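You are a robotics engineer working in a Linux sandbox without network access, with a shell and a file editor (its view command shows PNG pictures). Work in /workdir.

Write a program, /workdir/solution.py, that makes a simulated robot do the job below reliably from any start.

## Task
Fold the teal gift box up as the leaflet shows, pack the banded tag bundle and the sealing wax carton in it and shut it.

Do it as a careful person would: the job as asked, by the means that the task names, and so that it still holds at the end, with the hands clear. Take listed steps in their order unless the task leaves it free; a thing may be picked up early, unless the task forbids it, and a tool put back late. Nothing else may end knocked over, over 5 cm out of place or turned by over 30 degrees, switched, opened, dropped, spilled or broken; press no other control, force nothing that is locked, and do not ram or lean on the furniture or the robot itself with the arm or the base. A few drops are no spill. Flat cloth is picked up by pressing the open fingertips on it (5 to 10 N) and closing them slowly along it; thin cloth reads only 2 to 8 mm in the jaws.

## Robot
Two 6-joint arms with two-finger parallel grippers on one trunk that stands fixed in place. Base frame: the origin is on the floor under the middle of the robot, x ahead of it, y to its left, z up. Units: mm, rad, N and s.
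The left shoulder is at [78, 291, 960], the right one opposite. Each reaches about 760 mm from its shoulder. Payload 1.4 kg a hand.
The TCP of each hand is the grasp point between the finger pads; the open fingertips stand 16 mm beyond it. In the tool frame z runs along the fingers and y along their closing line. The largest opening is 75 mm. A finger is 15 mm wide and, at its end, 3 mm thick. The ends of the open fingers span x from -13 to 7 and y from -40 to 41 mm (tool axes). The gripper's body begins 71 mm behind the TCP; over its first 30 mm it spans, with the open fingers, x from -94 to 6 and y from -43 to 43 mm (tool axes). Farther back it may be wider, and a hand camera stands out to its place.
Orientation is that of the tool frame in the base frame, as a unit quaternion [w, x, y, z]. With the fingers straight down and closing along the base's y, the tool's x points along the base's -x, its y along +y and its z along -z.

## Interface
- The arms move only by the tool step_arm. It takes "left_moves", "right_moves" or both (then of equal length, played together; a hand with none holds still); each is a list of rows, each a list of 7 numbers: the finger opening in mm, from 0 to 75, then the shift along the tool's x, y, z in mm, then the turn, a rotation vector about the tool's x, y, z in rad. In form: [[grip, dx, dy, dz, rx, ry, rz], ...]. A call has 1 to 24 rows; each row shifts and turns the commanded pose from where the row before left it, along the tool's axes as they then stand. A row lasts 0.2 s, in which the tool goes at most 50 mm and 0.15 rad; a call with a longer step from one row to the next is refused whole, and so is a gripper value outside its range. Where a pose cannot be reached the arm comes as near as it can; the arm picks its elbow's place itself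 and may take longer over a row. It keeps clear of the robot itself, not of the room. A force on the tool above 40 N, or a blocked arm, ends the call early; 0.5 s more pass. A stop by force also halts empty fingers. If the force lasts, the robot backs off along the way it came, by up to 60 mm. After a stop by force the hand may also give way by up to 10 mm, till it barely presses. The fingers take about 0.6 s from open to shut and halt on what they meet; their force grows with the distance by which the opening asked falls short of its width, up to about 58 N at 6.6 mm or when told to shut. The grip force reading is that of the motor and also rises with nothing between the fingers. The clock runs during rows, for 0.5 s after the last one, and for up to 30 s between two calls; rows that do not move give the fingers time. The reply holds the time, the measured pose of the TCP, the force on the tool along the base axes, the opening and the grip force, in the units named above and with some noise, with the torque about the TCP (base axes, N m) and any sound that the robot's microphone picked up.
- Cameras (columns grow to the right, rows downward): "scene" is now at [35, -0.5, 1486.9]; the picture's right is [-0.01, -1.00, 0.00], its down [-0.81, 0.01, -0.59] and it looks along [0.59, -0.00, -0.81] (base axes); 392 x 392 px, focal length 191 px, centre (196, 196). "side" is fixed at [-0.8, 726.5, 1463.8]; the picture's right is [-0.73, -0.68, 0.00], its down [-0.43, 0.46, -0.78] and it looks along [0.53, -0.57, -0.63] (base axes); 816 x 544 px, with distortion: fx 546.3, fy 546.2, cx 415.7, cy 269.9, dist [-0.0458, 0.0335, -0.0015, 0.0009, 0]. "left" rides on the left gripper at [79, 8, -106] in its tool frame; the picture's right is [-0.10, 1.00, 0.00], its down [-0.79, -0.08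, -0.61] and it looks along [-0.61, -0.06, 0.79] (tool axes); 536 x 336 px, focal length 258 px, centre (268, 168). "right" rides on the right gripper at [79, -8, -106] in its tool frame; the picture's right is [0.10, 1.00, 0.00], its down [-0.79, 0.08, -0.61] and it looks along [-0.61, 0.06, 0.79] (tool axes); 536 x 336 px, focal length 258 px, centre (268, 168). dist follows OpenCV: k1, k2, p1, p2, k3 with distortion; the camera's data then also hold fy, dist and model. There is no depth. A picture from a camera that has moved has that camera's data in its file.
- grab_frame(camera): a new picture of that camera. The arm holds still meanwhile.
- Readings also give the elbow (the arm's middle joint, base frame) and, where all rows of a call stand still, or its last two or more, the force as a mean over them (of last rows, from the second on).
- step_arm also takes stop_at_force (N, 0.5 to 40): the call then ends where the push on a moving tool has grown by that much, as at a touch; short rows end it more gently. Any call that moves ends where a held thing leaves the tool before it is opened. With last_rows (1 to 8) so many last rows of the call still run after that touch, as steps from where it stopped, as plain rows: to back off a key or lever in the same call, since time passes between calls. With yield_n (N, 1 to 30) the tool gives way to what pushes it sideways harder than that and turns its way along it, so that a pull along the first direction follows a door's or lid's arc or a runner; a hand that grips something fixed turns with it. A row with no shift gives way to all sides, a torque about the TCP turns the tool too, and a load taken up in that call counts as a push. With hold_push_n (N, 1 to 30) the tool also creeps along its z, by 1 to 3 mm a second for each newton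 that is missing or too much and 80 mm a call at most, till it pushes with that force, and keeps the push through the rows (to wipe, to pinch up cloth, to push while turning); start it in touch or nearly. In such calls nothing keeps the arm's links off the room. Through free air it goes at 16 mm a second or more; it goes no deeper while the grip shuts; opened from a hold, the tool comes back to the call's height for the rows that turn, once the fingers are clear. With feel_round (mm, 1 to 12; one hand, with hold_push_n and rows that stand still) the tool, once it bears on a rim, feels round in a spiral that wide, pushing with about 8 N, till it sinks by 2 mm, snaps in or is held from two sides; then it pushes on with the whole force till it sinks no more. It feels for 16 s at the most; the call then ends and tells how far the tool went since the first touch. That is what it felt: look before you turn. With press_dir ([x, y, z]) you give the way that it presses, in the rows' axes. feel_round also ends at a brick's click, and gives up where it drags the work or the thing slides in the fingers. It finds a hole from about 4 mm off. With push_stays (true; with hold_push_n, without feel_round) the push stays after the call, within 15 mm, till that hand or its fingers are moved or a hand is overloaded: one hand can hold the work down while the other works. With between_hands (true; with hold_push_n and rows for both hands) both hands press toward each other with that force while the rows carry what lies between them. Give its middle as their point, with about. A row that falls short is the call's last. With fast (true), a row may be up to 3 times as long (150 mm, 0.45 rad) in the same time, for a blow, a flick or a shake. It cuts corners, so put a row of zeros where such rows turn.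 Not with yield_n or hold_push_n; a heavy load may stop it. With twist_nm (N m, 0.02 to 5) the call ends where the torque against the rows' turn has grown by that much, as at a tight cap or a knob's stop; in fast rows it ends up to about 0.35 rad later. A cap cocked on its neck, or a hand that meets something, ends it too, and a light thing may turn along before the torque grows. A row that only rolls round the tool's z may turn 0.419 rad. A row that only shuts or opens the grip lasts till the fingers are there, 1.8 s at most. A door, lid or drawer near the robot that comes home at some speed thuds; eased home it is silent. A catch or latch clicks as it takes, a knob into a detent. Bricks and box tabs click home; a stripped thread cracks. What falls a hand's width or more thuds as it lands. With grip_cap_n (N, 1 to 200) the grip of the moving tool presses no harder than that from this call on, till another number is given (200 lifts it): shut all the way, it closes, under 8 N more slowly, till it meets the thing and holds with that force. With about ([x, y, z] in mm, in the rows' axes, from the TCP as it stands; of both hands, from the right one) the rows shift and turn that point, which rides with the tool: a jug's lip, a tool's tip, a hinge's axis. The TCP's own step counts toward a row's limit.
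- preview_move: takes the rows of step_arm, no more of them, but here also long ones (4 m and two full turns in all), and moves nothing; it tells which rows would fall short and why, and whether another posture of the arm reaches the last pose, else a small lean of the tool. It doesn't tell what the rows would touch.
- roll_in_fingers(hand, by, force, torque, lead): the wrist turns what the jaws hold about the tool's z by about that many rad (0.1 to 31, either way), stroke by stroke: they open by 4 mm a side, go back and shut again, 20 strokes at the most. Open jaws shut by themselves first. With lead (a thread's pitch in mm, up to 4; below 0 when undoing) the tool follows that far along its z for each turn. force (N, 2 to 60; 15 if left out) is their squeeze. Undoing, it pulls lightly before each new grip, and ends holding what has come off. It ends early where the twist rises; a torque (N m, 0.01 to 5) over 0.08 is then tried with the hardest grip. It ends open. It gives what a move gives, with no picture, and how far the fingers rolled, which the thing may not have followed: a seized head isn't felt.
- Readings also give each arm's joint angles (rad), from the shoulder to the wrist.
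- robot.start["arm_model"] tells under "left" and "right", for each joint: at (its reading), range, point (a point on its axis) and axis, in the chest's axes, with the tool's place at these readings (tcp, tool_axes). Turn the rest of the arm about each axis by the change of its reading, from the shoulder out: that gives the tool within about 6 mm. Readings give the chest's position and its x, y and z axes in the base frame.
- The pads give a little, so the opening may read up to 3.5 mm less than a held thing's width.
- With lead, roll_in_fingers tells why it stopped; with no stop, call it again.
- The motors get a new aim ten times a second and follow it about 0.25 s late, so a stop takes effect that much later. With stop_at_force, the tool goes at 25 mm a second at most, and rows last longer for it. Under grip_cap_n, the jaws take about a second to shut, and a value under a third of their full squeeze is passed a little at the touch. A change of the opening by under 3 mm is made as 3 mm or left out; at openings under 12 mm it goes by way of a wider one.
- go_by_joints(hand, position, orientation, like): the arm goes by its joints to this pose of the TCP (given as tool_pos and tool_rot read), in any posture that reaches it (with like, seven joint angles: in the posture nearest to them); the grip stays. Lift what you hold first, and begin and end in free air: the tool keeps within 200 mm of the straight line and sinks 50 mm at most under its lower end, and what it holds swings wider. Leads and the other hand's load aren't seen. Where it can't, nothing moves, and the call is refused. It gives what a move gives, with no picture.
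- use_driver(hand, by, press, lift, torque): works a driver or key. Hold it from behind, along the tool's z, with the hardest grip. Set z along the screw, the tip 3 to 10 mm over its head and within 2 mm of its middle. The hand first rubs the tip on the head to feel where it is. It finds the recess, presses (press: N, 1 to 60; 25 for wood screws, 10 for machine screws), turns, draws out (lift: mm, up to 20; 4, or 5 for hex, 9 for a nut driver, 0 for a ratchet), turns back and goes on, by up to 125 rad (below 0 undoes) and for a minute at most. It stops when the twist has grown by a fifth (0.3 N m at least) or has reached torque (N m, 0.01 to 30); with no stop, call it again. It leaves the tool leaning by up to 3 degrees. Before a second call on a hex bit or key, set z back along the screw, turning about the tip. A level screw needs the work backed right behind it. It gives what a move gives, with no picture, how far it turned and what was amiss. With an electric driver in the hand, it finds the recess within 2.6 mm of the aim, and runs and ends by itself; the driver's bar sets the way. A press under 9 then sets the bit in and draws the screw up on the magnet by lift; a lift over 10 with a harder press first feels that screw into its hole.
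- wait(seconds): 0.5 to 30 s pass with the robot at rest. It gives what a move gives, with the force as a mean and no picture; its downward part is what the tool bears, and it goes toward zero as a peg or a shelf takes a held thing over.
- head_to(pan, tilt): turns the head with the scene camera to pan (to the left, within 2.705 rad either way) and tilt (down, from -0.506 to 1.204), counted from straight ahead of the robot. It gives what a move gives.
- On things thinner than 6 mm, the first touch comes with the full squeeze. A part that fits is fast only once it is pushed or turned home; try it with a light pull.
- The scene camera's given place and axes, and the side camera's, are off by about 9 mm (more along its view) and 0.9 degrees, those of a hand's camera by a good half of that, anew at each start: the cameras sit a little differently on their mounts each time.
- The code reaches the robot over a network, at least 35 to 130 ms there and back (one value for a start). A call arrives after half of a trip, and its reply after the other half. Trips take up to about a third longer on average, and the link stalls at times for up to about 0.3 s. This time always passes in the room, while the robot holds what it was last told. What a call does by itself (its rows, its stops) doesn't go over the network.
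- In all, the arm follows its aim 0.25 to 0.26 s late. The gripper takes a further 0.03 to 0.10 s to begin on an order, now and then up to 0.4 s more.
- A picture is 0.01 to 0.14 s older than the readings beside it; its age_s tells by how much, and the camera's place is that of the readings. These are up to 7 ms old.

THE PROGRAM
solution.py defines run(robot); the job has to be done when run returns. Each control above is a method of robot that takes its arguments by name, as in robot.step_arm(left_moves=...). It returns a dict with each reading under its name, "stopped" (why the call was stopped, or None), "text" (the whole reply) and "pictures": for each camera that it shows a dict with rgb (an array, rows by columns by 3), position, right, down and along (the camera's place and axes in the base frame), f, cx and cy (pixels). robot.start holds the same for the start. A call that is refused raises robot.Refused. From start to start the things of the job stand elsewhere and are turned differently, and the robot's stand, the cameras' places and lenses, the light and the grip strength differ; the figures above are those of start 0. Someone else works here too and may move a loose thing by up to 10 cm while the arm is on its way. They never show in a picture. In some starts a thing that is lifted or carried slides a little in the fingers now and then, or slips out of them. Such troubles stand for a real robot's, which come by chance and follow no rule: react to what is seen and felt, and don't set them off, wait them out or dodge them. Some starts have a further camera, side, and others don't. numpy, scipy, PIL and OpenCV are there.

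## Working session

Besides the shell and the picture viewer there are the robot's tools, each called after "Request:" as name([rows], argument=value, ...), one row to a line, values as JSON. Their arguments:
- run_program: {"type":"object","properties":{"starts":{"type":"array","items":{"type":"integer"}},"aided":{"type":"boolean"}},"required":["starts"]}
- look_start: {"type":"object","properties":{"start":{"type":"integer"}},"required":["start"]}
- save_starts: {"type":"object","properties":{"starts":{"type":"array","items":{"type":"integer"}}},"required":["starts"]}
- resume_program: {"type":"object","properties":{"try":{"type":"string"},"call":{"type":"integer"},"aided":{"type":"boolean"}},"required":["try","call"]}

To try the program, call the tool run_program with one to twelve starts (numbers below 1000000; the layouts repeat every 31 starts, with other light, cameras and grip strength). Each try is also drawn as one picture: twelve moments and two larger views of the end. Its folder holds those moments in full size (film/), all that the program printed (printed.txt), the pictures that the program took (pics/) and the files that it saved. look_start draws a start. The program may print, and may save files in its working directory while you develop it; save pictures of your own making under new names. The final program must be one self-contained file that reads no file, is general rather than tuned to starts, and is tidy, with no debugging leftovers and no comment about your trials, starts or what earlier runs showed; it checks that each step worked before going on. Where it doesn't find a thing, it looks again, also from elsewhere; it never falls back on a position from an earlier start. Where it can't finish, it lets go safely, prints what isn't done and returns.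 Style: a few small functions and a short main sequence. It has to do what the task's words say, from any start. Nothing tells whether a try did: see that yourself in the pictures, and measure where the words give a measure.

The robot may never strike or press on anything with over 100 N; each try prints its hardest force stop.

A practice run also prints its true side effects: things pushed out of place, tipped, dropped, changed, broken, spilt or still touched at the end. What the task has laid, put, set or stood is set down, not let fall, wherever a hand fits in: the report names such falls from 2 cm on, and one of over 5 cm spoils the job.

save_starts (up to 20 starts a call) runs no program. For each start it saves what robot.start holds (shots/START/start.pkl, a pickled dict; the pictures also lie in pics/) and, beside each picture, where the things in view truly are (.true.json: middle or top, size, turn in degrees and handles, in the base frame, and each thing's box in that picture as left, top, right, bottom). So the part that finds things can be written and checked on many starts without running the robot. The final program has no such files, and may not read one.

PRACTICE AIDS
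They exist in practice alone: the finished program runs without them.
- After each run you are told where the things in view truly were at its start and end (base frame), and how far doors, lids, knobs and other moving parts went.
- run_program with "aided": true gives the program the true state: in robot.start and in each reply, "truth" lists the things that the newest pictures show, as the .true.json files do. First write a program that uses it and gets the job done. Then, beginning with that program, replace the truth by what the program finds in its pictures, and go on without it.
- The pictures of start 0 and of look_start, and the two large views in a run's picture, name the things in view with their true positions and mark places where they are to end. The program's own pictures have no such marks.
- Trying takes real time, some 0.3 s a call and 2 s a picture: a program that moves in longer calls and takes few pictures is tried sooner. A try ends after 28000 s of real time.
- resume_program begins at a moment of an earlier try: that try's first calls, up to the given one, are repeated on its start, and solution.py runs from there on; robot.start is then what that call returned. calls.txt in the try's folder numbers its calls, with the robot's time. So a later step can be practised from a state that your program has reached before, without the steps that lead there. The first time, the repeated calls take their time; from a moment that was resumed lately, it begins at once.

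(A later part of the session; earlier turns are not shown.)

```bash
cd /workdir; cat src/c_see.py src/d_move.py
```

```text
# ---------------------------------------------------------------- seeing

def camera_pose(picture):
    return pose(picture['position'], rot(rotvec(np.array([picture['right'], picture['down'], picture['along']]).T)))


def project(picture, points):
    """Pixels of points that are given in the camera's frame."""
    return points[..., :2] / np.maximum(points[..., 2:], 5) * picture['f'] + [picture['cx'] - .5, picture['cy'] - .5]


def along_normals(image, pixels, normals, steps, outside):
    at = pixels[:, None] + steps[None, :, None] * normals[:, None]
    return map_coordinates(image, [at[..., 1], at[..., 0]], order=1, cval=outside)


def rim_in_picture(picture, points, directions):
    """Pixels of rim points, the rim's normals there, and how a shift of a point moves it along its normal."""
    pixels = project(picture, points)
    run = project(picture, points + directions) - pixels
    normals = np.c_[-run[:, 1], run[:, 0]] / (norm(run, axis=1)[:, None] + 1e-9)
    depth = np.maximum(points[:, 2:], 5)
    return pixels, normals, np.c_[normals, -(normals * points[:, :2]).sum(1)[:, None] / depth] * picture['f'] / depth


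def robust_step(J, offsets, prior, pull, scale):
    """One Gauss-Newton step that heeds outliers little; gives the step and its information matrix."""
    step = np.zeros(J.shape[1])
    for _ in range(4):
        weights = 1 / (1 + ((offsets - J @ step) / scale) ** 2) / (2 * scale) ** 2
        information = J.T @ (J * weights[:, None]) + prior
        step = np.linalg.solve(information, J.T @ (weights * offsets) - pull)
    return step, information


FINGER = np.array([(7.4, 56.8, -42.5), (7.4, 51.9, -30.5), (7.4, 46.7, -18.5), (7.4, 43.4, -6.5), (7.4, 41.6, 5.5), (7.4, 40, 13.5),
                   (7.4, 37.5, 13.5), (-3.5, 37.5, 13.5), (-11.2, 37.5, 5.5), (-20.4, 37.5, -6.5), (-28, 37.5, -18.5),
                   (-35.9, 37.5, -30.5), (-44.5, 37.5, -42.5)])


def find_mount(picture, hand):
    """Where a hand's camera truly sits on the tool, from the outline of the open fingers in its picture."""
    s = SIDE[hand]
    T = inv(pose((79.3, 7.3 * s, -106.2), rot(rotvec(np.array([[-.098 * s, -.788, -.608], [.995, -.077 * s, -.06 * s], [0, -.611, .792]])))))
    points, directions = [], []
    for side in (-1, 1):
        for a, b in zip(FINGER[:-1] * (1, side, 1), FINGER[1:] * (1, side, 1)):
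            n = max(2, int(norm(b - a) / 2.5))
            points += [a + (b - a) * (i + .5) / n for i in range(n)]
            directions += [(b - a) * side / norm(b - a)] * n
    green = cv2.GaussianBlur(picture['rgb'][..., 1].astype(np.float32), (0, 0), .7)
    prior, total = np.diag(vec(5, 5, 5, .008, .008, .008) ** -2), np.zeros(6)
    for reach in (24, 20, 14, 10, 7, 5, 3, 3):
        X = apply(T, points)
        pixels, normals, G = rim_in_picture(picture, X, directions @ T[:3, :3].T)
        steps = np.arange(-reach - 1, reach + 1.1, .25)
        shade = along_normals(green, pixels, normals, steps, np.nan)
        rise = np.nan_to_num(shade[:, 8:] - shade[:, :-8])
        contrast = rise / (np.nan_to_num(shade[:, :-8]) + 30)
        rise *= abs(np.arange(rise.shape[1]) - contrast.argmax(1)[:, None]) <= 8
        weights = np.maximum(rise - .5 * rise.max(1)[:, None], 0) + 1e-9
        offsets, ok = weights @ steps[4:-4] / weights.sum(1), contrast.max(1) > .2
        step, _ = robust_step(np.c_[G, np.cross(X, G)][ok], offsets[ok], prior, prior @ total, max(reach / 4, .6))
        total += step
        T = nudge(step) @ T
    return inv(T)


def tealness(rgb):
    r, g, b = cv2.split(cv2.GaussianBlur(rgb.astype(np.float32), (0, 0), .6))
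    return (np.minimum(g, 1.15 * b) - r) / (g + 25)


def silhouette(picture, T, angles, hidden):
    """The box's outer rim as a camera sees it (T: box to camera): points, directions and panel names."""
    height, width = hidden.shape
    body, points, directions, names = np.zeros_like(hidden), [], [], []
    for name, frame in panel_frames(angles).items():
        M, rim = T @ frame, RIMS[name]
        face = np.sign(-M[:3, 3] @ M[:3, 2])
        for z in (-HALF, HALF):
            X = apply(M, raised(np.r_[PANELS[name][3], rim[:, :2]], z))
            if (X[:, 2] > 15).sum() > 2:
                cv2.fillConvexPoly(body, cv2.convexHull(np.round(project(picture, X[X[:, 2] > 15]) * 16).astype(np.int32)), 1, 8, 4)
        points.append(apply(M, raised(rim, face * HALF)))
        directions.append(face * rim[:, 2:] @ M[:3, :2].T)
        names += [name] * len(rim)
    points, directions = np.vstack(points), np.vstack(directions)
    pixels, normals, _ = rim_in_picture(picture, points, directions)
    ok = (points[:, 2] > 20) & (pixels > 2).all(1) & (pixels < (width - 3, height - 3)).all(1)
    for px, mm in ((1.5, 3), (2.5, 6)):
        beyond = pixels + normals * (px + mm * picture['f'] / np.maximum(points[:, 2:], 20))
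        column, row = np.clip(np.round(beyond), 0, (width - 1, height - 1)).astype(int).T
        ok &= (body[row, column] == 0) & (hidden[row, column] == 0)
    return points[ok], directions[ok], np.array(names)[ok]


def teal_ends(picture, pixels, normals, reach):
    """How far along each normal the teal ends against a bright ground; nan where it does not."""
    if 'teal' not in picture:
        picture.update(teal=tealness(picture['rgb']), light=picture['rgb'].max(2).astype(np.float32))
    steps = np.arange(-reach - 4, reach + 4.1, .5)
    teal = along_normals(picture['teal'], pixels, normals, steps, np.nan)
    light = along_normals(picture['light'], pixels, normals, steps, 0)
    within, level, a, b = teal[:, 2:-13], .4 * teal[:, 2:-13], teal[:, 7:-8], teal[:, 8:-7]
    hit = (within > .15) & (a >= level) & (b < level) & (teal[:, 15:] < .02) & (light[:, 15:] > .75 * light[:, 2:-13])
    offsets = np.where(hit, steps[7:-8] + .5 * (a - level) / np.where(hit, a - b, 1), np.inf)
    offsets = offsets[np.arange(len(offsets)), abs(offsets).argmin(1)]
    return np.where(np.isfinite(offsets), offsets, np.nan)


class Belief:
    """A Kalman filter over the errors of both arms and of the scene camera, the box's place and its creases' angles."""
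    ARM = {LEFT: 0, RIGHT: 21}
    SCENE, PLACE, ANGLE = 42, 48, 51

    def __init__(self, mounts):
        arm = [.035] * 6 + [.003, .003, .008] + [2] * 3 + [.015] * 3 + [3] * 3 + [.008] * 3
        spread = vec(*arm, *arm, 7, 7, 12, .015, .015, .015, 100, 100, 30, *[.3] * len(CREASES))
        self.x, self.P, self.mounts = np.zeros(len(spread)), np.diag(spread ** 2), mounts

    def errors(self, hand, x=None):
        """An arm's joint offsets, sag, tool error and base error."""
        e = (self.x if x is None else x)[self.ARM[hand]:]
        return e[:6], e[6:9], nudge(e[9:15]), pose(SHOULDER[hand]) @ nudge(e[15:21]) @ pose(-SHOULDER[hand])

    def tool(self, hand, q, x=None):
        """Where the tool truly is at these joint readings."""
        offsets, sag, tool, base = self.errors(hand, x)
        return base @ forward(hand, q + offsets + np.r_[0, sag * weight_torques(hand, q), 0, 0]) @ tool

    def joints(self, hand, T):
        """The joint readings at which the tool truly has that pose."""
        offsets, sag, tool, base = self.errors(hand)
        q = backward(hand, inv(base) @ T @ inv(tool)) - offsets
        return q - np.r_[0, sag * weight_torques(hand, q), 0, 0]

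    def camera(self, picture, x=None):
        x = self.x if x is None else x
        if picture['name'] == 'scene':
            return camera_pose(picture) @ nudge(x[self.SCENE:self.PLACE])
        return self.tool(picture['name'], picture['joints'], x) @ self.mounts[picture['name']]

    def box(self, x=None):
        return flat_pose(*(self.x if x is None else x)[self.PLACE:self.ANGLE])

    def angles(self, x=None):
        return dict(zip(CREASES, (self.x if x is None else x)[self.ANGLE:]))

    def assume(self, index, value, spread):
        self.P[index, :] = self.P[:, index] = 0
        self.x[index], self.P[index, index] = value, spread ** 2

    def expect(self, name, angle, spread):
        self.assume(self.ANGLE + CREASES.index(name), angle, spread)

    def unsettle(self, shift, turn):
        """The box may have moved by about so much."""
        place = np.arange(self.PLACE, self.ANGLE)
        self.P[place, place] += vec(shift, shift, turn) ** 2

    def learn(self, measure, value, spread):
        """Takes in that measure(x) is about `value`."""
        now = measure(self.x)
        H = np.array([(measure(self.x + 1e-4 * unit) - now) / 1e-4 for unit in np.eye(len(self.x))])
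        gain = self.P @ H / (H @ self.P @ H + spread ** 2)
        self.x, self.P = self.x + gain * (value - now), self.P - np.outer(gain, H @ self.P)

    def view(self, picture, x):
        """The box's pose in the camera's frame; x ends with a small jitter of this one picture."""
        ahead = pose((0, 0, 145))
        return ahead @ nudge(x[-6:]) @ inv(ahead) @ inv(self.camera(picture, x)) @ self.box(x)

    def slopes(self, picture, x, X, G, names):
        """How each entry of x moves the rim points X along their normals."""
        T, J = self.view(picture, x), np.zeros((len(X), len(x)))
        first, count = (self.SCENE, 6) if picture['name'] == 'scene' else (self.ARM[picture['name']], 21)
        twist = np.c_[G, np.cross(X, G)]
        for i in (*range(first, first + count), *range(self.PLACE, self.ANGLE), *range(len(x) - 6, len(x))):
            D = self.view(picture, x + 1e-4 * (np.arange(len(x)) == i)) @ inv(T)
            J[:, i] = twist @ vec(*D[:3, 3], D[2, 1], D[0, 2], D[1, 0]) / 1e-4
        frames = panel_frames(self.angles(x))
        for i, name in enumerate(CREASES):
            M, (_, point, axis, _) = T @ frames[name], PANELS[name]
            carried = np.isin(names, [other for other in PANELS if name in lineage(other)])
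            J[:, self.ANGLE + i] = np.radians(np.cross(M[:3, :2] @ axis, X - apply(M, (*point, 0))) * G).sum(1) * carried
        return J

    def fit(self, picture, hidden):
        """Fits the box's rim to a picture. Gives the new state, its covariance, and the counts of rim points met and in view."""
        n = len(self.x)
        start = np.r_[self.x, np.zeros(6)]
        spread = np.diag(np.r_[np.zeros(n), vec(.4, .4, .4, .002, .002, .002) ** 2])
        spread[:n, :n] = self.P
        x, prior, reach = start, inv(spread), None
        for _ in range(14):
            X, directions, names = silhouette(picture, self.view(picture, x), self.angles(x), hidden)
            if len(X) < 10:
                return self.x, self.P, 0, len(X)
            pixels, normals, G = rim_in_picture(picture, X, directions)
            J = self.slopes(picture, x, X, G, names)
            reach = max(reach * .7, 3) if reach else np.clip(3 * np.percentile(np.sqrt((J @ spread * J).sum(1)), 90), 9, 60)
            offsets = teal_ends(picture, pixels, normals, int(reach))
            ok = np.isfinite(offsets)
            step, information = robust_step(J[ok], offsets[ok], prior, prior @ (x - start), max(reach / 4, .7))
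            x = x + step
            if reach == 3 and abs(J @ step).max() < .5:
                break
        return x[:n], inv(information)[:n, :n], int((abs(offsets - J @ step)[ok] < 1.2).sum()), len(X)


# ---------------------------------------------------------------- moving

STICTION = vec(4, 10, 8, 6, 6, 5) / 1000        # rad by which each joint trails its aim
STIFFNESS = vec(80, 80, 80, 10, 10, 10)         # N m per rad
FINGERTIPS = (0, 0, TIP)
APART = 45                                      # mm that the arms keep between them


class Aim:
    """A point of the tool at a place, with the tool's axes, its opening and the force it pushes with; `pace` is in mm a row."""

    def __init__(self, place, axes, opening=None, point=FINGERTIPS, push=(0, 0, 0), pace=40):
        self.place, self.axes, self.opening = vec(*place), axes, opening
        self.point, self.push, self.pace = vec(*point), vec(*push), pace

    def tool(self):
        return pose(self.place - self.axes @ self.point, self.axes)

    def balls(self, coarse=False):
        return moved(self.tool(), hand_balls(round(self.opening), coarse))

    def but(self, **changes):
        return Aim(**{**vars(self), **changes})

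    def shifted(self, *by):
        return self.but(place=self.place + by)

    def seen_from(self, frame):
        return self.but(place=apply(frame, self.place), axes=frame[:3, :3] @ self.axes, push=frame[:3, :3] @ self.push)


class Arm:
    """Turns wanted joint angles into rows, allowing for the joints' friction and give."""

    def __init__(self, hand):
        self.hand, self.slack, self.bias = hand, np.zeros(6), np.zeros(6)

    def read(self, reply):
        w, *axis = vec(*reply[self.hand + '_tool_rot'])
        turn = 2 * np.arctan2(norm(axis), w) * vec(*axis) / max(norm(axis), 1e-9)
        self.measured = pose(reply[self.hand + '_tool_pos'], rot(turn))
        self.q, self.width = backward(self.hand, self.measured), reply[self.hand + '_gripper_width']

    def start_afresh(self):
        self.wanted, self.command, self.push = self.q, self.measured, np.zeros(3)

    def bearable(self, q, point, push):
        """As much of a push as the arm can keep up between calls without counting as blocked."""
        lead = forward(self.hand, q + joint_torques(self.hand, q, point, push) / STIFFNESS) - forward(self.hand, q)
        return push * min(1, 82 / max(norm(lead[:3, 3]), 1))

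    def command_for(self, q, point, push):
        self.slack = np.clip(self.slack + (q - self.wanted) / .002, -1, 1)
        self.wanted, self.push = q, push
        return forward(self.hand, q + STICTION * self.slack + self.bias + joint_torques(self.hand, q, point, push) / STIFFNESS)

    def rows_needed(self, command, speed):
        D = inv(self.command) @ command
        return int(max(norm(D[:3, 3]) / 49, norm(rotvec(D[:3, :3])) / .148) / speed) + 1

    def rows_to(self, command, count):
        rows = []
        for left in range(count, 0, -1):
            D = inv(self.command) @ command
            row = np.r_[np.round(D[:3, 3] / left, 1), np.round(rotvec(D[:3, :3]) / left, 3)]
            self.command = self.command @ nudge(row)
            rows.append([float(self.opening), *map(float, row)])
        return rows


class Rig:
    """The robot, with what is known of it and of the box."""

    def __init__(self, robot):
        self.robot, self.arms = robot, {h: Arm(h) for h in HANDS}
        pictures = robot.start['pictures']
        self.take(robot.start)
        for arm in self.arms.values():
            arm.start_afresh()
            arm.opening = 75
        self.given_mounts = {h: inv(self.arms[h].measured) @ camera_pose(pictures[h]) for h in HANDS}
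        self.belief = Belief({h: find_mount(pictures[h], h) for h in HANDS})

    def take(self, reply):
        self.reply = reply
        for arm in self.arms.values():
            arm.read(reply)

    def tool(self, hand):
        return self.belief.tool(hand, self.arms[hand].q)

    def aimed(self, hand):
        return self.belief.tool(hand, self.arms[hand].wanted)

    def play(self, path, speed=1, **options):
        """Runs a list of {hand: (joints, opening, point, push)}; tells whether every row was done."""
        rows = {h: [] for h in path[0]}
        path = path[:-1] + [{h: (q, opening, point, self.arms[h].bearable(q, point, push)) for h, (q, opening, point, push) in path[-1].items()}]
        for moment in path:
            commands = {}
            for h, (q, opening, point, push) in moment.items():
                self.arms[h].opening = opening
                commands[h] = self.arms[h].command_for(q, point, push)
            count = max(self.arms[h].rows_needed(commands[h], speed) for h in rows)
            for h in rows:
                rows[h] += self.arms[h].rows_to(commands[h], count)
        if speed > 1:
            options['fast'] = True
        for i in range(0, len(next(iter(rows.values()))), 24):
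            self.take(self.robot.step_arm(**{h + '_moves': r[i:i + 24] for h, r in rows.items()}, **options))
            short = [h for h in rows if self.reply['stopped'] or any(key.startswith(h + ' hand') for key in self.reply)]
            if short:
                for h in short if i + 24 >= len(rows[short[0]]) else rows:
                    self.arms[h].start_afresh()
                return False
        return True

    def go(self, ways, frame=None, **options):
        """Takes each hand straight through its list of aims, both in step. Aims are in the box's frame unless another is given."""
        frame = self.belief.box() if frame is None else frame
        now = {h: (self.aimed(h), self.arms[h].push, self.arms[h].opening) for h in ways}
        path = []
        for k in range(max(map(len, ways.values()))):
            legs, count = {}, 1
            for h, way in ways.items():
                aim, (T, push, opening) = way[min(k, len(way) - 1)].seen_from(frame), now[h]
                start, turn = apply(T, aim.point), rotvec(aim.axes @ T[:3, :3].T)
                count = max(count, norm(aim.place - start) / aim.pace, norm(aim.tool()[:3, 3] - T[:3, 3]) / 40,
                            norm(turn) / min(.12, aim.pace / 250), norm(aim.push - push) / 6)
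                legs[h] = (aim, start, T[:3, :3], turn, push)
                now[h] = (aim.tool(), aim.push, opening if aim.opening is None else aim.opening)
            for t in np.linspace(0, 1, int(np.ceil(count - 1e-3)) + 1)[1:]:
                path.append({h: (self.belief.joints(h, aim.but(place=start + t * (aim.place - start), axes=rot(t * turn) @ R).tool()),
                                 now[h][2], aim.point, push + t * (aim.push - push))
                             for h, (aim, start, R, turn, push) in legs.items()})
        return self.play(path, **options)

    def settle(self, hand):
        """Learns from a rest in free air by how much the arm misses its aim."""
        arm = self.arms[hand]
        arm.bias = np.clip(arm.bias + .5 * (arm.wanted - arm.q), -.012, .012)

    def reachable_above(self, hand, T, height):
        """Joint angles with the fingertips above those of T, leant outward as far as the wrist needs."""
        tips = apply(T, FINGERTIPS)
        tips[2] = max(tips[2], TABLE + height)
        out = tips - SHOULDER[hand]
        heading, best = np.degrees(np.arctan2(out[1], out[0])), None
        for lean in (*range(0, 61, 5), *range(-5, -31, -5)):
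            q = self.belief.joints(hand, Aim(tips, leaning(lean, heading) @ T[:3, :3]).tool())
            if best is None or joint_room(q) > joint_room(best):
                best = q
            if joint_room(q) > .06:
                break
        return best

    def between(self, hand, start, goal):
        """Joint angles from one posture to another, never lower than the line between both ends."""
        ends = [apply(forward(hand, q), FINGERTIPS) for q in (start, goal)]
        way = []
        for t in np.linspace(0, 1, int(max(abs(goal - start).max() / .2, norm(ends[1] - ends[0]) / 50)) + 2)[1:]:
            q = start + t * (goal - start)
            T = forward(hand, q)
            sunk = (1 - t) * ends[0][2] + t * ends[1][2] - apply(T, FINGERTIPS)[2]
            higher = backward(hand, pose((0, 0, sunk)) @ T)
            way.append(higher if sunk > 1 and joint_room(higher) > .02 else q)
        return way

    def commanded_balls(self, hand):
        arm = self.arms[hand]
        return arm_balls(hand, backward(hand, arm.command), arm.opening)

    def route(self, hand, goal, opening):
        """A way to those joint angles that keeps clear of the robot, the other arm and the box."""
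        start, other = self.arms[hand].wanted, self.commanded_balls(OTHER[hand])
        frames, to_box, best = panel_frames(self.belief.angles()), inv(self.belief.box()), (-np.inf, None)

        def room(q):
            balls, own = arm_balls(hand, q, opening), moved(to_box @ self.belief.tool(hand, q), hand_balls(round(opening), True))
            return min(body_room(hand, balls), gap(balls, other) - APART, box_gap(own, frames) - 8)

        def aside(q, swing, up):
            return self.reachable_above(hand, pose((0, 0, up)) @ self.belief.tool(hand, q - vec(swing, 0, 0, 0, 0, 0)), 0)

        enough = min(room(start), room(goal), 0) - 1
        for swing, up in ((0, 0), (.25, 0), (0, 80), (.5, 40), (.25, 150), (.8, 100), (.5, 220)):
            stops = [start, aside(start, swing, up), aside(goal, swing, up), goal] if swing or up else [start, goal]
            way = [q for a, b in zip(stops, stops[1:]) for q in self.between(hand, a, b)]
            least = min(map(room, way))
            if least > best[0] and min(map(joint_room, way)) > -.02:
                best = (least, way)
            if best[0] > enough:
                break
        return best[1] or [goal]

    def rise(self, hand, height):
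        """Lifts a hand straight up if its fingertips are lower than that."""
        if apply(self.aimed(hand), FINGERTIPS)[2] < TABLE + height - 3:
            T = self.belief.tool(hand, self.reachable_above(hand, self.aimed(hand), height))
            self.go({hand: [Aim(apply(T, FINGERTIPS), T[:3, :3])]}, pose())

    def travel(self, hand, aim, height=80, frame=None):
        """Takes a hand over the top of the box to rest above an aim."""
        frame = self.belief.box() if frame is None else frame
        self.rise(hand, min(height, 80))
        opening = self.arms[hand].opening if aim.opening is None else aim.opening
        way = self.route(hand, self.reachable_above(hand, frame @ aim.tool(), height), opening)
        done = self.play([{hand: (q, opening, FINGERTIPS, np.zeros(3))} for q in way + way[-1:]], 2)
        if done:
            self.settle(hand)
        return done

    def park(self, *hands):
        for h in hands:
            self.travel(h, Aim((290, 470 * SIDE[h], TABLE + 190), hand_axes(90 + 35 * SIDE[h], 20, 35 * SIDE[h])), 190, pose())

    def picture(self, camera):
        picture = dict(self.robot.grab_frame(camera=camera)['pictures'][camera], name=camera)
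        if camera in HANDS:
            picture['joints'] = backward(camera, camera_pose(picture) @ inv(self.given_mounts[camera]))
        picture['arms'] = {h: (arm.q, arm.width) for h, arm in self.arms.items()}
        return picture

    def arms_in(self, picture):
        """Which pixels of a picture the robot's own arms may cover."""
        hidden, to_camera = np.zeros(picture['rgb'].shape[:2], np.uint8), inv(self.belief.camera(picture))
        for h, (q, width) in picture['arms'].items():
            balls = moved(to_camera @ self.belief.tool(h, q) @ inv(forward(h, q)), arm_balls(h, q, width, False))
            for ball in balls[balls[:, 2] > 50 + balls[:, 3]]:
                radius = (ball[3] + (1 if h == picture['name'] else 8)) * picture['f'] * norm(ball[:3]) / ball[2] ** 2
                cv2.circle(hidden, tuple(int(v) for v in project(picture, ball[:3])), int(radius) + 1, 1, -1)
        return hidden

    def look(self, camera, picture=None):
        """Updates the belief from one picture; tells whether the box was seen as believed."""
        picture = picture or self.picture(camera)
        x, P, met, seen = self.belief.fit(picture, self.arms_in(picture))
        self.last_fit = (picture, met, seen)
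        if met < max(12, .4 * seen):
            return False
        self.belief.x, self.belief.P = x, P
        return True
```

```bash
cd /workdir; cat dev/devrig.py dev/ops0.py dev/ops1.py
```

```text
import os, pickle, time
def fmt(v,n=1): return '['+' '.join(f'{x:.{n}f}' for x in v)+']'
SHORT={'left side':'near','right side':'far','front wall':'front','wall top':'top','inner wall':'inner','back wall':'back','lid':'lid','lid flap':'flap',
 'left front ear':'near front ear','right front ear':'far front ear','left back ear':'near back ear','right back ear':'far back ear','left lid wing':'near wing','right lid wing':'far wing'}
ABB={n:(''.join(w[0] for w in n.split()) if ' ' in n else n) for n in CREASES}
def variant(): return int(os.getcwd().split('start')[-1].split('_')[0])//31
def draw(belief,c,k=1):
    im=cv2.resize(c['rgb'][...,::-1],None,fx=k,fy=k,interpolation=cv2.INTER_CUBIC); T=inv(belief.camera(c))@belief.box()
    for n,F in panel_frames(belief.angles()).items():
        Q=apply(T@F,raised(PANELS[n][3]))
        for a,b in zip(Q,np.roll(Q,1,0)):
            if min(a[2],b[2])>10: cv2.line(im,*[tuple(int(v) for v in np.clip(((project(c,x)+.5)*k-.5)*16,-1e6,1e6)) for x in(a,b)],(0,0,255),1,cv2.LINE_AA,4)
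    return im
class Spy:
    def __init__(s,robot): s.r=robot; s.n=0; s.truth={}; s.start=robot.start; s.Refused=robot.Refused; s.log=[]; s.note(robot.start); s.t=robot.start.get('time',0)
    def note(s,r):
        if 'time' in r and 'left_tool_pos' in r or not hasattr(s,'fresh'): s.fresh=set()
        for t in r.get('truth') or []: n=t['name'].replace('teal gift box ',''); s.truth[SHORT.get(n,n)]=t; s.fresh.add(SHORT.get(n,n))
        s.t=r.get('time',getattr(s,'t',0))
    def __getattr__(s,name):
        def call(**kw):
            r=getattr(s.r,name)(**kw); s.n+=1; s.note(r)
            s.log.append((s.n,name,{k:v for k,v in r.items() if k not in('pictures','text')}))
            for k,v in r.items():
                if (k=='stopped' or k.startswith(('left hand','right hand')) or 'sound' in k or 'hear' in k) and v: print(f'   !{s.n} {k[:5]}: {str(v)[:95]}')
            return r
        return call
    def angles(s): return {n:t['now'] for n,t in s.truth.items() if 'now' in t}
    def place(s): t=s.truth['teal gift box']; return vec(*t['centre'][:2],t['yaw'])
class Dev(Rig):
    AID=True
    def __init__(s,robot,state=None):
        robot=Spy(robot); s.shown={}
        if state:
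            d=pickle.load(open(state,'rb')); s.robot=robot; robot.n=d.pop('n'); robot.truth={**d.pop('truth'),**robot.truth}
            arms=d.pop('arms'); b=d.pop('belief'); s.__dict__.update(d)
            s.arms={h:Arm(h) for h in HANDS}; s.belief=Belief(b['mounts']); s.belief.__dict__.update(b)
            for h in HANDS: s.arms[h].__dict__.update(arms[h])
        else: Rig.__init__(s,robot)
    def mark(s,name=''):
        d={k:v for k,v in vars(s).items() if k not in('robot','last_fit')}
        d.update(n=s.robot.n,truth=s.robot.truth,arms={h:vars(a) for h,a in s.arms.items()},belief=vars(s.belief))
        pickle.dump(d,open(f'state{s.robot.n}.pkl','wb')); print('MARK',s.robot.n,name)
    def aid(s):
        b=s.belief
        for n,a in s.robot.angles().items():
            if n in s.robot.fresh: b.expect(n,a,.3)
        if 'teal gift box' in s.robot.fresh:
            b.unsettle(20,10); H=np.eye(len(b.x))[b.PLACE:b.ANGLE]; K=b.P@H.T@inv(H@b.P@H.T+np.diag([.5,.5,.35])**2)
            b.x=b.x+K@(s.robot.place()-H@b.x); b.P=b.P-K@H@b.P
    def look(s,camera,picture=None):
        picture=picture or s.picture(camera)
        if s.AID: s.aid()
        pickle.dump(dict(picture={k:v for k,v in picture.items() if k not in('teal','light')},belief=vars(s.belief),truth=s.robot.truth,fresh=s.robot.fresh),open(f'look{s.robot.n:03d}.pkl','wb'))
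        before=apply(inv(s.belief.box())@s.tool(camera),FINGERTIPS) if camera in HANDS else s.belief.x[48:51].copy()
        ok=Rig.look(s,camera,picture)
        after=apply(inv(s.belief.box())@s.tool(camera),FINGERTIPS) if camera in HANDS else s.belief.x[48:51]
        if s.VERB or not ok: print(f'  {s.robot.n} look {camera[0]} {s.last_fit[1]}/{s.last_fit[2]} {"" if ok else "BAD"} d{fmt(after-before)}')
        cv2.imwrite(f'fit{s.robot.n:03d}.png',draw(s.belief,picture))
        return ok
    VERB=False
    def changes(s):
        out=[f'{ABB[n]}={a:.0f}' for n,a in s.robot.angles().items() if abs(a-s.shown.get(n,0))>1.5]
        s.shown.update({n:a for n,a in s.robot.angles().items() if abs(a-s.shown.get(n,0))>1.5})
        if 'teal gift box' in s.robot.truth and (abs(s.robot.place()-s.shown.get('box',0))>(2,2,1)).any(): s.shown['box']=s.robot.place(); out.append('box'+fmt(s.shown['box'],0))
        return ' '.join(out)
    def go(s,ways,frame=None,tag=None,**kw):
        F=s.belief.box() if frame is None else frame
        r=Rig.go(s,ways,frame,**kw)
        if tag is not None:
            print(f'{s.robot.n} {s.robot.t:.0f}s {tag}',*[f"{h[0]} e{fmt(apply(inv(F)@s.tool(h),w[-1].point)-w[-1].place,0)} g{s.arms[h].width:.0f}" for h,w in ways.items()],s.changes())
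        return r
    def play(s,path,speed=1,**kw):
        for h in path[0]:
            m=min(joint_room(p[h][0]) for p in path)
            if m<0.0: print('   UNREACHABLE',h,round(m,2),fmt(min((p[h][0] for p in path),key=joint_room),2))
        return Rig.play(s,path,speed,**kw)
    def say(s,*a): print(s.robot.n,f'{s.robot.t:.0f}s',*a,s.changes())
STATE=None
def run(robot):
    g=Dev(robot,STATE); t=time.time()
    try: main(g)
    finally: pickle.dump(g.robot.log,open('log.pkl','wb')); print('real',round(time.time()-t))

def heading_of(g,hand,place):
    d=vec(*place[:2])-apply(inv(g.belief.box()),SHOULDER[hand])[:2]
    return np.degrees(np.arctan2(d[1],d[0]))
def natural(g,hand,place,lean=0,roll=0,**kw):
    h=heading_of(g,hand,place); return Aim(place,hand_axes(h+90+roll,lean,h),**kw)
def commanded(g,hand,aim,box=None):
    aim=aim.seen_from(g.belief.box() if box is None else box); q=g.belief.joints(hand,aim.tool())
    return q,q+joint_torques(hand,q,aim.point,aim.push)/STIFFNESS
def room(g,hand,aims,box=None):
    """rad; body distance counted at 200 mm a rad"""
    r=9
    for a in aims:
        q,c=commanded(g,hand,a,box); r=min(r,joint_room(q),joint_room(c))
        if r<0: return r
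        r=min(r,.05+body_room(hand,arm_balls(hand,c,a.opening or 0))/200)
    return r
def least_lean(g,hand,place,roll=0,need=.12,start=0,**kw):
    for l in range(start,66,5):
        a=natural(g,hand,place,l,roll,**kw)
        if room(g,hand,[a])>need: break
    return a
def err(g):
    t=g.robot.angles(); b=g.belief.angles()
    return ' '.join(f'{ABB[n]}:{b[n]:.0f}/{t[n]:.0f}' for n in t if abs(b[n]-t[n])>2.5)
def begin(g):
    b=g.belief
    g.park(*HANDS); pic=g.picture('scene')
    for i,(v,s) in enumerate(zip(g.robot.place()+(4,-3,1),(15,15,3))): b.assume(48+i,v,s)
    g.look('scene',pic)
def calibrate(g,hand):
    spots={LEFT:[((-20,60,110),0,0),((0,210,90),-50,10),((20,-60,70),50,25),((70,0,50),-70,0),((-90,-20,50),60,0)],
           RIGHT:[((-40,-130,110),0,0),((30,-120,60),60,10),((-90,-80,50),-60,10)]}[hand]
    for place,roll,lean in spots:
        a=least_lean(g,hand,place,roll,start=lean,opening=75)
        g.travel(hand,a,place[2]); g.look(hand)
FLAT={'far':((94,0),0,51.2),'near':((-94,0),180,51.2),'inner':((0,-137.6),-90,54.4),'far wing':((89.6,235),0,42.9),'near wing':((-89.6,235),180,42.9),'flap':((0,300.6),90,42.4)}
PAR=dict(t0=-3,P=25,t2=52)
def lift_aims(name,angle,along,pitch,flip,t1,t2):
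    origin,out,L=FLAT[name]; F=flat_pose(*origin,out,0); e=L*cos(angle)+HALF*sin(angle); dz=7.5*abs(sin(pitch))
    s=-1 if flip else 1; P=PAR['P']; t0=PAR['t0'] if angle<5 else -2
    a=min((67 if angle<5 else 70)-e,26) if angle<50 else 4
    def at(z,lean,opening,push=0,pace=40,order=None,x=-a):
        return Aim((x-3,along,z+dz),hand_axes(180*flip,lean,0,pitch*s),opening if order is None else order,(0,-s*(opening/2+3),TIP),(0,0,-push),pace).seen_from(F)
    w=a+e; w0=min(75,w+8); top=max(25,L*sin(angle)+12)
    A=dict(above=at(top,0,w0,x=-a-4),land=[at(10,t0/2,w0,x=-a-4),at(2,t0,w0,6,5,x=-a-4)],
        near=[at(2,t0,w,6),at(2,t0,w,P)],shut=[at(2,t0,w,P,order=0)],
        tilt=[at(2.5,t1,w,P,28 if angle<3 else 20,0)],ease=[at(2.5,t1,w,P,19,0).shifted(0,0,.3*(i%2)) for i in range(2 if angle<3 else 8)]+[at(2.5,t1,w,10,19,0)],
        free=[at(4,t1,w,0,order=75),at(10,t1,w,0,order=75),at(40,0,75,x=-a-6)],
        over=[at(3,t2,3,8,22,0,x=-3)],back=[at(2.5,-10,3,6,22,0,x=-2)],off=[at(6,-10,3,0,order=40,x=0),at(L+15,0,3,order=40,x=8)],w=w)
    if name=='inner':
        A['back']=[at(3+51*sin(f),t2,3,2,12,0,x=-3-51*(1-cos(f))) for f in(20,40,55)]; A['back']+=still(A['back'][-1],8)
        A['back']+=[at(3+51*sin(27),12,3,0,22,0,x=-3-51*(1-cos(27)))]; A['off']=[at(28,12,3,0,order=40,x=-9),at(95,5,3,order=40,x=-20)]
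    if angle>=50: A.update(land=[at(10,0,w0),at(2,0,w0,8,5)],near=[at(2,0,w0*k,9) for k in(.75,.5,.25,.1)],shut=[at(2,0,3,9,order=0,x=-2)])
    return A
def clear(g,aims,skip=(),angles={}):
    F=panel_frames({**g.belief.angles(),**angles}); return min(box_gap(a.but(opening=a.opening or 60*bool(a.point[1])).balls(True),F,skip) for a in aims)
def best_lift(g,hand,name,angle,alongs=(0,),need=.05):
    for t1,t2 in ((46,PAR['t2']),(38,PAR['t2']),(36,48),(32,44),(30,40),(28,35)):
        if angle<3: t1=min(t1,34)
        c=[]
        for along,pitch,flip in product(alongs,(0,10,-10,20,-20,30,-30),(0,1)):
            A=lift_aims(name,angle,along,pitch,flip,t1,t2); r=room(g,hand,[A['over'][-1],A['above'],A['near'][-1],A['back'][-1]]+A['tilt']*int(angle<50))
            if r>need and clear(g,A['tilt']+A['near'][-1:],[n for n in PANELS if name in lineage(n) or n in lineage(name)+['base']])>4: c.append((min(r,.15)-abs(pitch)*.003-abs(along)*.0002+.03*(abs(g.arms[hand].q-commanded(g,hand,A['above'])[0]).max()<.5),along,pitch,flip,t1,t2))
        if c: return max(c)[1:]
def still(aim,n): return [aim.shifted(0,0,.3*(i%2)) for i in range(n)]
def lift(g,hand,name,alongs=(0,)):
    b=g.belief; arm=g.arms[hand]; log=[]
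    def now(): return b.angles()[name]+(b.angles()['top'] if name=='inner' else 0)
    def note(k):
        t=g.robot.angles(); log.append(f'{k} g{arm.width:.0f}/{g.reply[hand+"_gripper_force"]:.0f} F{g.reply[hand+"_wrist_force"][2]:.0f} a{t.get(name,0)+(t.get("top",0) if name=="inner" else 0):.0f}')
    plan=best_lift(g,hand,name,now(),alongs)
    if plan is None: print('no plan',name); return False
    A=lift_aims(name,now(),*plan)
    if abs(arm.q-commanded(g,hand,A['above'])[0]).max()>.3:
        g.travel(hand,A['above']); g.go({hand:[A['above']]}); g.look(hand); A=lift_aims(name,now(),*plan)
    g.go({hand:[A['above']]+A['land']+A['near']},grip_cap_n=200)
    g.go({hand:A['shut']},grip_cap_n=16 if now()<8 else 19 if now()<28 else 28); note(f'w{A["w"]:.0f}')
    if arm.width>28 and now()<50:
        g.go({hand:A['tilt']+A['ease']}); note('tilt')
    if arm.width<28 and now()>12:
        g.go({hand:A['over']+still(A['over'][-1],15)},grip_cap_n=35); note('over')
        g.go({hand:A['back']+A['off']},grip_cap_n=200) or g.go({hand:A['off']}); b.expect(name,68,8)
    else:
        g.go({hand:A['free']},grip_cap_n=200) or g.go({hand:A['free'][1:]}); b.expect(name,now()*1.5+15,12)
    b.unsettle(3,1.5); g.look(hand); g.say(name,plan,' | '.join(log))
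    return True
def fold(g,name,alongs=(0,),enough=62,tries=4):
    b=g.belief
    for k in range(tries):
        if b.angles()[name]+(b.angles()['top'] if name=='inner' else 0)>enough or not lift(g,LEFT,name,alongs): break
    g.mark()

def follow(g,hand,before,turning=True):
    b=g.belief; D=g.tool(hand)@inv(before)
    if not turning: D=pose(apply(g.tool(hand),FINGERTIPS)-apply(before,FINGERTIPS))
    turn=np.degrees(np.arctan2(D[1,0]-D[0,1],D[0,0]+D[1,1])); a,c=apply(before,FINGERTIPS),apply(g.tool(hand),FINGERTIPS)
    b.x[48:50]=(c+rot((0,0,np.radians(turn)))@(b.box()[:3,3]-a))[:2]; b.x[50]+=turn
def carry_aims(name,angle,along,pitch,flip):
    origin,out,L=FLAT[name]; F=flat_pose(*origin,out,0); s=-1 if flip else 1; t=(angle-90)/2; dz=7.5*abs(sin(pitch))
    at=lambda z,w,pace=30: Aim((z*cos(angle),along,z+dz),hand_axes(180*flip,t,0,pitch*s),w,pace=pace).seen_from(F)
    return at(65,45),at(18,45,20),at(18,0)
def carry(g,goal,hand=LEFT):
    b=g.belief; c=[]; start=b.x[48:51].copy(); ang=b.angles()
    for name,along,pitch,flip in product(('near','far'),(0,-35,35),range(-30,31,10),(0,1)):
        if ang[name]<55: continue
        A=carry_aims(name,ang[name],along,pitch,flip); r=min(room(g,hand,A[:2]),room(g,hand,A[:2],flat_pose(*goal)))
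        if r>.03 and clear(g,A[:2],(name,))>2: c.append((min(r,.2)-abs(pitch)*.003-abs(along)*.0005,name,along,pitch,flip))
    name,*plan=max(c)[1:]; above,open_,shut=carry_aims(name,ang[name],*plan)
    g.travel(hand,above); g.go({hand:[above,open_]}); g.go({hand:[shut]},grip_cap_n=35); before=g.tool(hand); w=g.arms[hand].width
    frames=[flat_pose(*(start+t*(vec(*goal)-start))) for t in(.25,.5,.75,1)]
    g.go({hand:[shut.seen_from(F).but(pace=18) for F in frames]},pose()); follow(g,hand,before); pred=b.x[48:51].copy()
    g.go({hand:[open_]*2+[above]},grip_cap_n=200); b.unsettle(4,2); g.look(hand); g.say('carry',name,plan,f'g{w:.0f}',fmt(pred,0))

def touching(name,angles,spot,axes,opening=0,floor=4,point=FINGERTIPS,drop=0):
    """the aim at which the hand just touches the panel's outer face near spot"""
    frames=panel_frames(angles); F=frames[name]; out=-F[:3,2]; back=vec(out[0],out[1],max(out[2],1e-6)); back/=norm(back)
    p=apply(F,(*spot,0)); p[2]=max(p[2]-drop,floor); aim=Aim(p+back*60,axes,opening,point)
    b=aim.balls()[hand_balls(round(opening))[:,1]*point[1]>=0]; d=60.
    for _ in range(25):
        m=panel_gap(b,frames,name)
        if m<.2 or d<-15: break
        d-=m; b[:,:3]-=back*m
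    return aim.but(place=p+back*d),out,back
def push_way(name,angles,spot,axes,stops,lever,k):
    way=[]; rest=angles[name]
    for i,a in enumerate(stops):
        aim,out,back=touching(name,{**angles,name:a},spot,axes)
        if i==0: way.append(aim.but(place=aim.place+back*12))
        way.append(aim.but(push=-out*k*max(0,min(a-rest,.47*a))/lever,pace=12))
    return way
def orientations(g,hand,place,rolls=(-90,-60,-30,0,30,60,90),leans=(0,15,30,45),sides=(0,)):
    h=heading_of(g,hand,place)
    return [((r,l,s),hand_axes(h+90+r,l,h+s)) for r in rolls for l in leans for s in (sides if l else (0,))]
def arm_of(g,hand,aim): return arm_balls(hand,commanded(g,hand,aim)[1],aim.opening)
def plan_push(g,hand,name,spot,stops,lever,k,holds):
    ang=g.belief.angles(); other=OTHER[hand]; P=[]; H=[]
    carried=[n for n in PANELS if name in lineage(n)]
    few=[stops[0],stops[len(stops)//2],stops[-1]]; frames=[panel_frames({**ang,name:s}) for s in few]; spots=[apply(F[name],(*spot,0)) for F in frames]
    for key,axes in orientations(g,hand,spots[1],sides=(-50,0,50)):
        if room(g,hand,[Aim(spots[1],axes)])<.05: continue
        w=push_way(name,ang,spot,axes,few,lever,k); r=room(g,hand,w)
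        if r<.05: continue
        c=min(box_gap(a.balls(),F,carried) for a,F in zip(w[1:],frames))
        stand=np.mean([norm(a.place-p) for a,p in zip(w[1:],spots)])
        P.append((min(r,.2)*30+min(c,8)-stand*.5-key[1]*.05,key,axes,w,r,c,stand))
    for place in holds:
        for key,axes in orientations(g,other,place,rolls=(-60,0,60),leans=(0,10,20,30,40,50)):
            a=Aim((*place,4),axes,0,push=(0,0,-13)); r=room(g,other,[a,a.shifted(0,0,70).but(push=(0,0,0))])
            if r<.05: continue
            c=min(box_gap(a.balls(True),F,('base','front','back')) for F in frames)
            H.append((min(r,.15)*30+min(c,10)-key[1]*.08-norm(place)*.03,key,a,r,c))
    P=sorted(P,key=lambda x:-x[0])[:15]; H=sorted(H,key=lambda x:-x[0])[:60]; best=None
    PB=[np.vstack([arm_of(g,hand,a) for a in (p[3][0].shifted(0,0,60),*p[3][1:])]) for p in P]
    for h in H:
        hb=arm_of(g,other,h[2])
        for p,pb in zip(P,PB):
            G=gap(hb,pb); s=p[0]+h[0]+min(G-60,0)*.5
            if best is None or s>best[0]: best=(s,p,h,G)
    s,p,h,G=best
    print(f'plan {name} {hand[0]} {p[1]} r{p[4]:.2f} c{p[5]:.0f} st{p[6]:.0f} | hold {fmt(h[2].place[:2],0)} {h[1]} r{h[3]:.2f} c{h[4]:.0f} | gap {G:.0f}')
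    return p[2],h[2]
def hold(g,hand,aim,height=80):
    g.travel(hand,aim,height); g.go({hand:[aim.but(push=(0,0,0)).shifted(0,0,3),aim]})
HOLDS=[(u,v) for u in(-45,0,45) for v in(-40,0,40)]
def do_push(g,hand,name,spot,stops,lever,k,holds=HOLDS,stage=False):
    other=OTHER[hand]; b=g.belief
    stops=[b.angles()[name]]+[s for s in stops if s>b.angles()[name]+5]
    axes,h=plan_push(g,hand,name,spot,stops,lever,k,holds)
    w=push_way(name,b.angles(),spot,axes,stops,lever,k)
    g.rise(other,80)
    if gap(g.commanded_balls(other),arm_of(g,hand,w[0].shifted(0,0,60)))<APART: g.park(other)
    g.travel(hand,w[0].but(opening=0)); hold(g,other,h); b.unsettle(2,1); g.look(hand)
    w=push_way(name,b.angles(),spot,axes,stops,lever,k)
    g.go({hand:w[:2]})
    if stage:
        for a,s in zip(w[2:],stops[1:]):
            g.go({hand:[a]},tag=f'{s} ff{fmt(a.push)}')
    else: g.go({hand:w[2:]},tag=name)
    g.go({hand:[w[-1]]*6},tag='held')
    g.go({hand:[a.but(push=(0,0,0),pace=25) for a in w[:0:-2]]+[w[0]]},tag='back')
    b.expect(name,SET*stops[-1],10); g.rise(hand,80); b.unsettle(2,1); g.look(hand); g.say()

def best_hold(g,hand,places,busy,press=15,frames=None):
    best=(-1e9,None); frames=frames or [panel_frames(g.belief.angles())]
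    for place in places:
        for key,axes in orientations(g,hand,place,rolls=(-60,0,60),leans=(0,15,30,45),sides=(-50,0,50)):
            a=Aim((*place,4),axes,0,push=(0,0,-press)); r=room(g,hand,[a,a.shifted(0,0,70).but(push=(0,0,0))])
            if r<.05: continue
            c=min(box_gap(a.balls(True),F,('base','back')) for F in frames); G=gap(arm_of(g,hand,a),busy)
            s=min(r,.15)*30+min(c,10)-key[1]*.08-norm(place)*.03+min(G-60,0)*.5
            if s>best[0]: best=(s,a,f'hold {place} {key} r{r:.2f} c{c:.0f} G{G:.0f}')
    print(best[2]); return best[1]
RP=dict(k=3.2,r=36)
def roll_aims(f0,along,pitch,flip):
    F=flat_pose(along,0,90,0); s=-1 if flip else 1; dz=7.5*abs(sin(pitch)); r=RP['r']
    def at(v,z,lean,w,push=(0,0),pace=12,order=None):
        return Aim((v,0,z),hand_axes(180*flip,lean,0,pitch*s),w if order is None else order,(0,-s*w/2,TIP),(push[0],0,push[1]),pace).seen_from(F)
    def arc(a,off=0):
        f=RP['k']*min(a,2.2*max(a-f0,0))/r; d=HALF+off+dz*.5
        return at(-86.6-r*cos(a)-d*sin(a),HALF+r*sin(a)-d*cos(a),min(48,max(25,105-a)),75,(f*sin(a),f*cos(a)))
    f=RP['k']*90/r
    return dict(above=at(-165,60,48,75,pace=40),land=[at(-160,9+dz,48,75,pace=25),arc(f0,3)],
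        up=[arc(a) for a in np.linspace(f0,88,5)[1:]],
        over=[at(-88,r,42,75,(f,0),25),at(-88,r,42,44,(f,0))],
        level=[at(-88,r-4,18,42,(f*.8,-4),20)],down=[at(-88,20,10,40,(f*.6,-10),6),at(-88,6+dz,2,37,(f*.4,-13),6)],
        shut=[at(-88,5+dz,0,w,(f*.2,-7)) for w in(30,23,16,10)]+[at(-88,5+dz,0,9,(0,-5),order=0)],
        off=[at(-103,10+dz,0,40),at(-103,75,0,40,pace=30)])
def roll(g,hand=RIGHT,stop=None):
    b=g.belief; other=OTHER[hand]; c=[]; f0=b.angles()['front']
    for along,pitch,flip in product((0,-12,12),range(-40,41,10),(0,1)):
        A=roll_aims(f0,along,pitch,flip); r=room(g,hand,[A['above']]+[A[k][-1] for k in('land','up','over','down','shut','off')])
        if r>.05:
            cl=clear(g,[A['down'][-1]],('base','front','top','inner'),{'near front ear':90,'far front ear':90,'near':85,'far':85})
            c.append((min(r,.15)-abs(pitch)*.003+min(cl,8)*.01,along,pitch,flip,round(r,2),round(cl)))
    print('roll',max(c)[1:]); plan=max(c)[1:4]; A=roll_aims(f0,*plan)
    busy=np.vstack([arm_of(g,hand,A[k][-1]) for k in('up','level','down','shut')])
    h=best_hold(g,other,[(u,v) for u in(-30,0,30) for v in(20,40,60)],busy,22)
    hold(g,other,h); g.travel(hand,A['above']); g.go({hand:[A['above']]}); b.unsettle(2,1); g.look(hand); g.picture('scene')
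    A=roll_aims(b.angles()['front'],*plan); g.go({hand:A['land']},tag='land'); g.mark()
    def both(aims,tag):
        before=g.tool(other); g.go({hand:aims,other:[h.but(push=h.push-a.push*(1,1,0)*.8) for a in aims]},tag=tag); follow(g,other,before,False)
    both(A['up'],'up'); aim=A['up'][-1]; more=0
    for _ in range(4):
        short=(aim.place-apply(inv(b.box())@g.tool(hand),aim.point))[1]
        if short<2 or more>5: break
        more+=min(.25*short,2.5); both([aim.but(push=aim.push+(0,more,0))],f'more{more:.1f}')
    g.picture(hand)
    for k,share in(('over',1),('level',.8),('down',.5),('shut',0)): both([a.but(push=a.push+(0,more*share,0)) for a in A[k]],k); g.picture(hand)
    g.go({hand:A['off']},tag='off'); g.rise(other,80); g.park(*HANDS); g.look('scene'); g.say()
```

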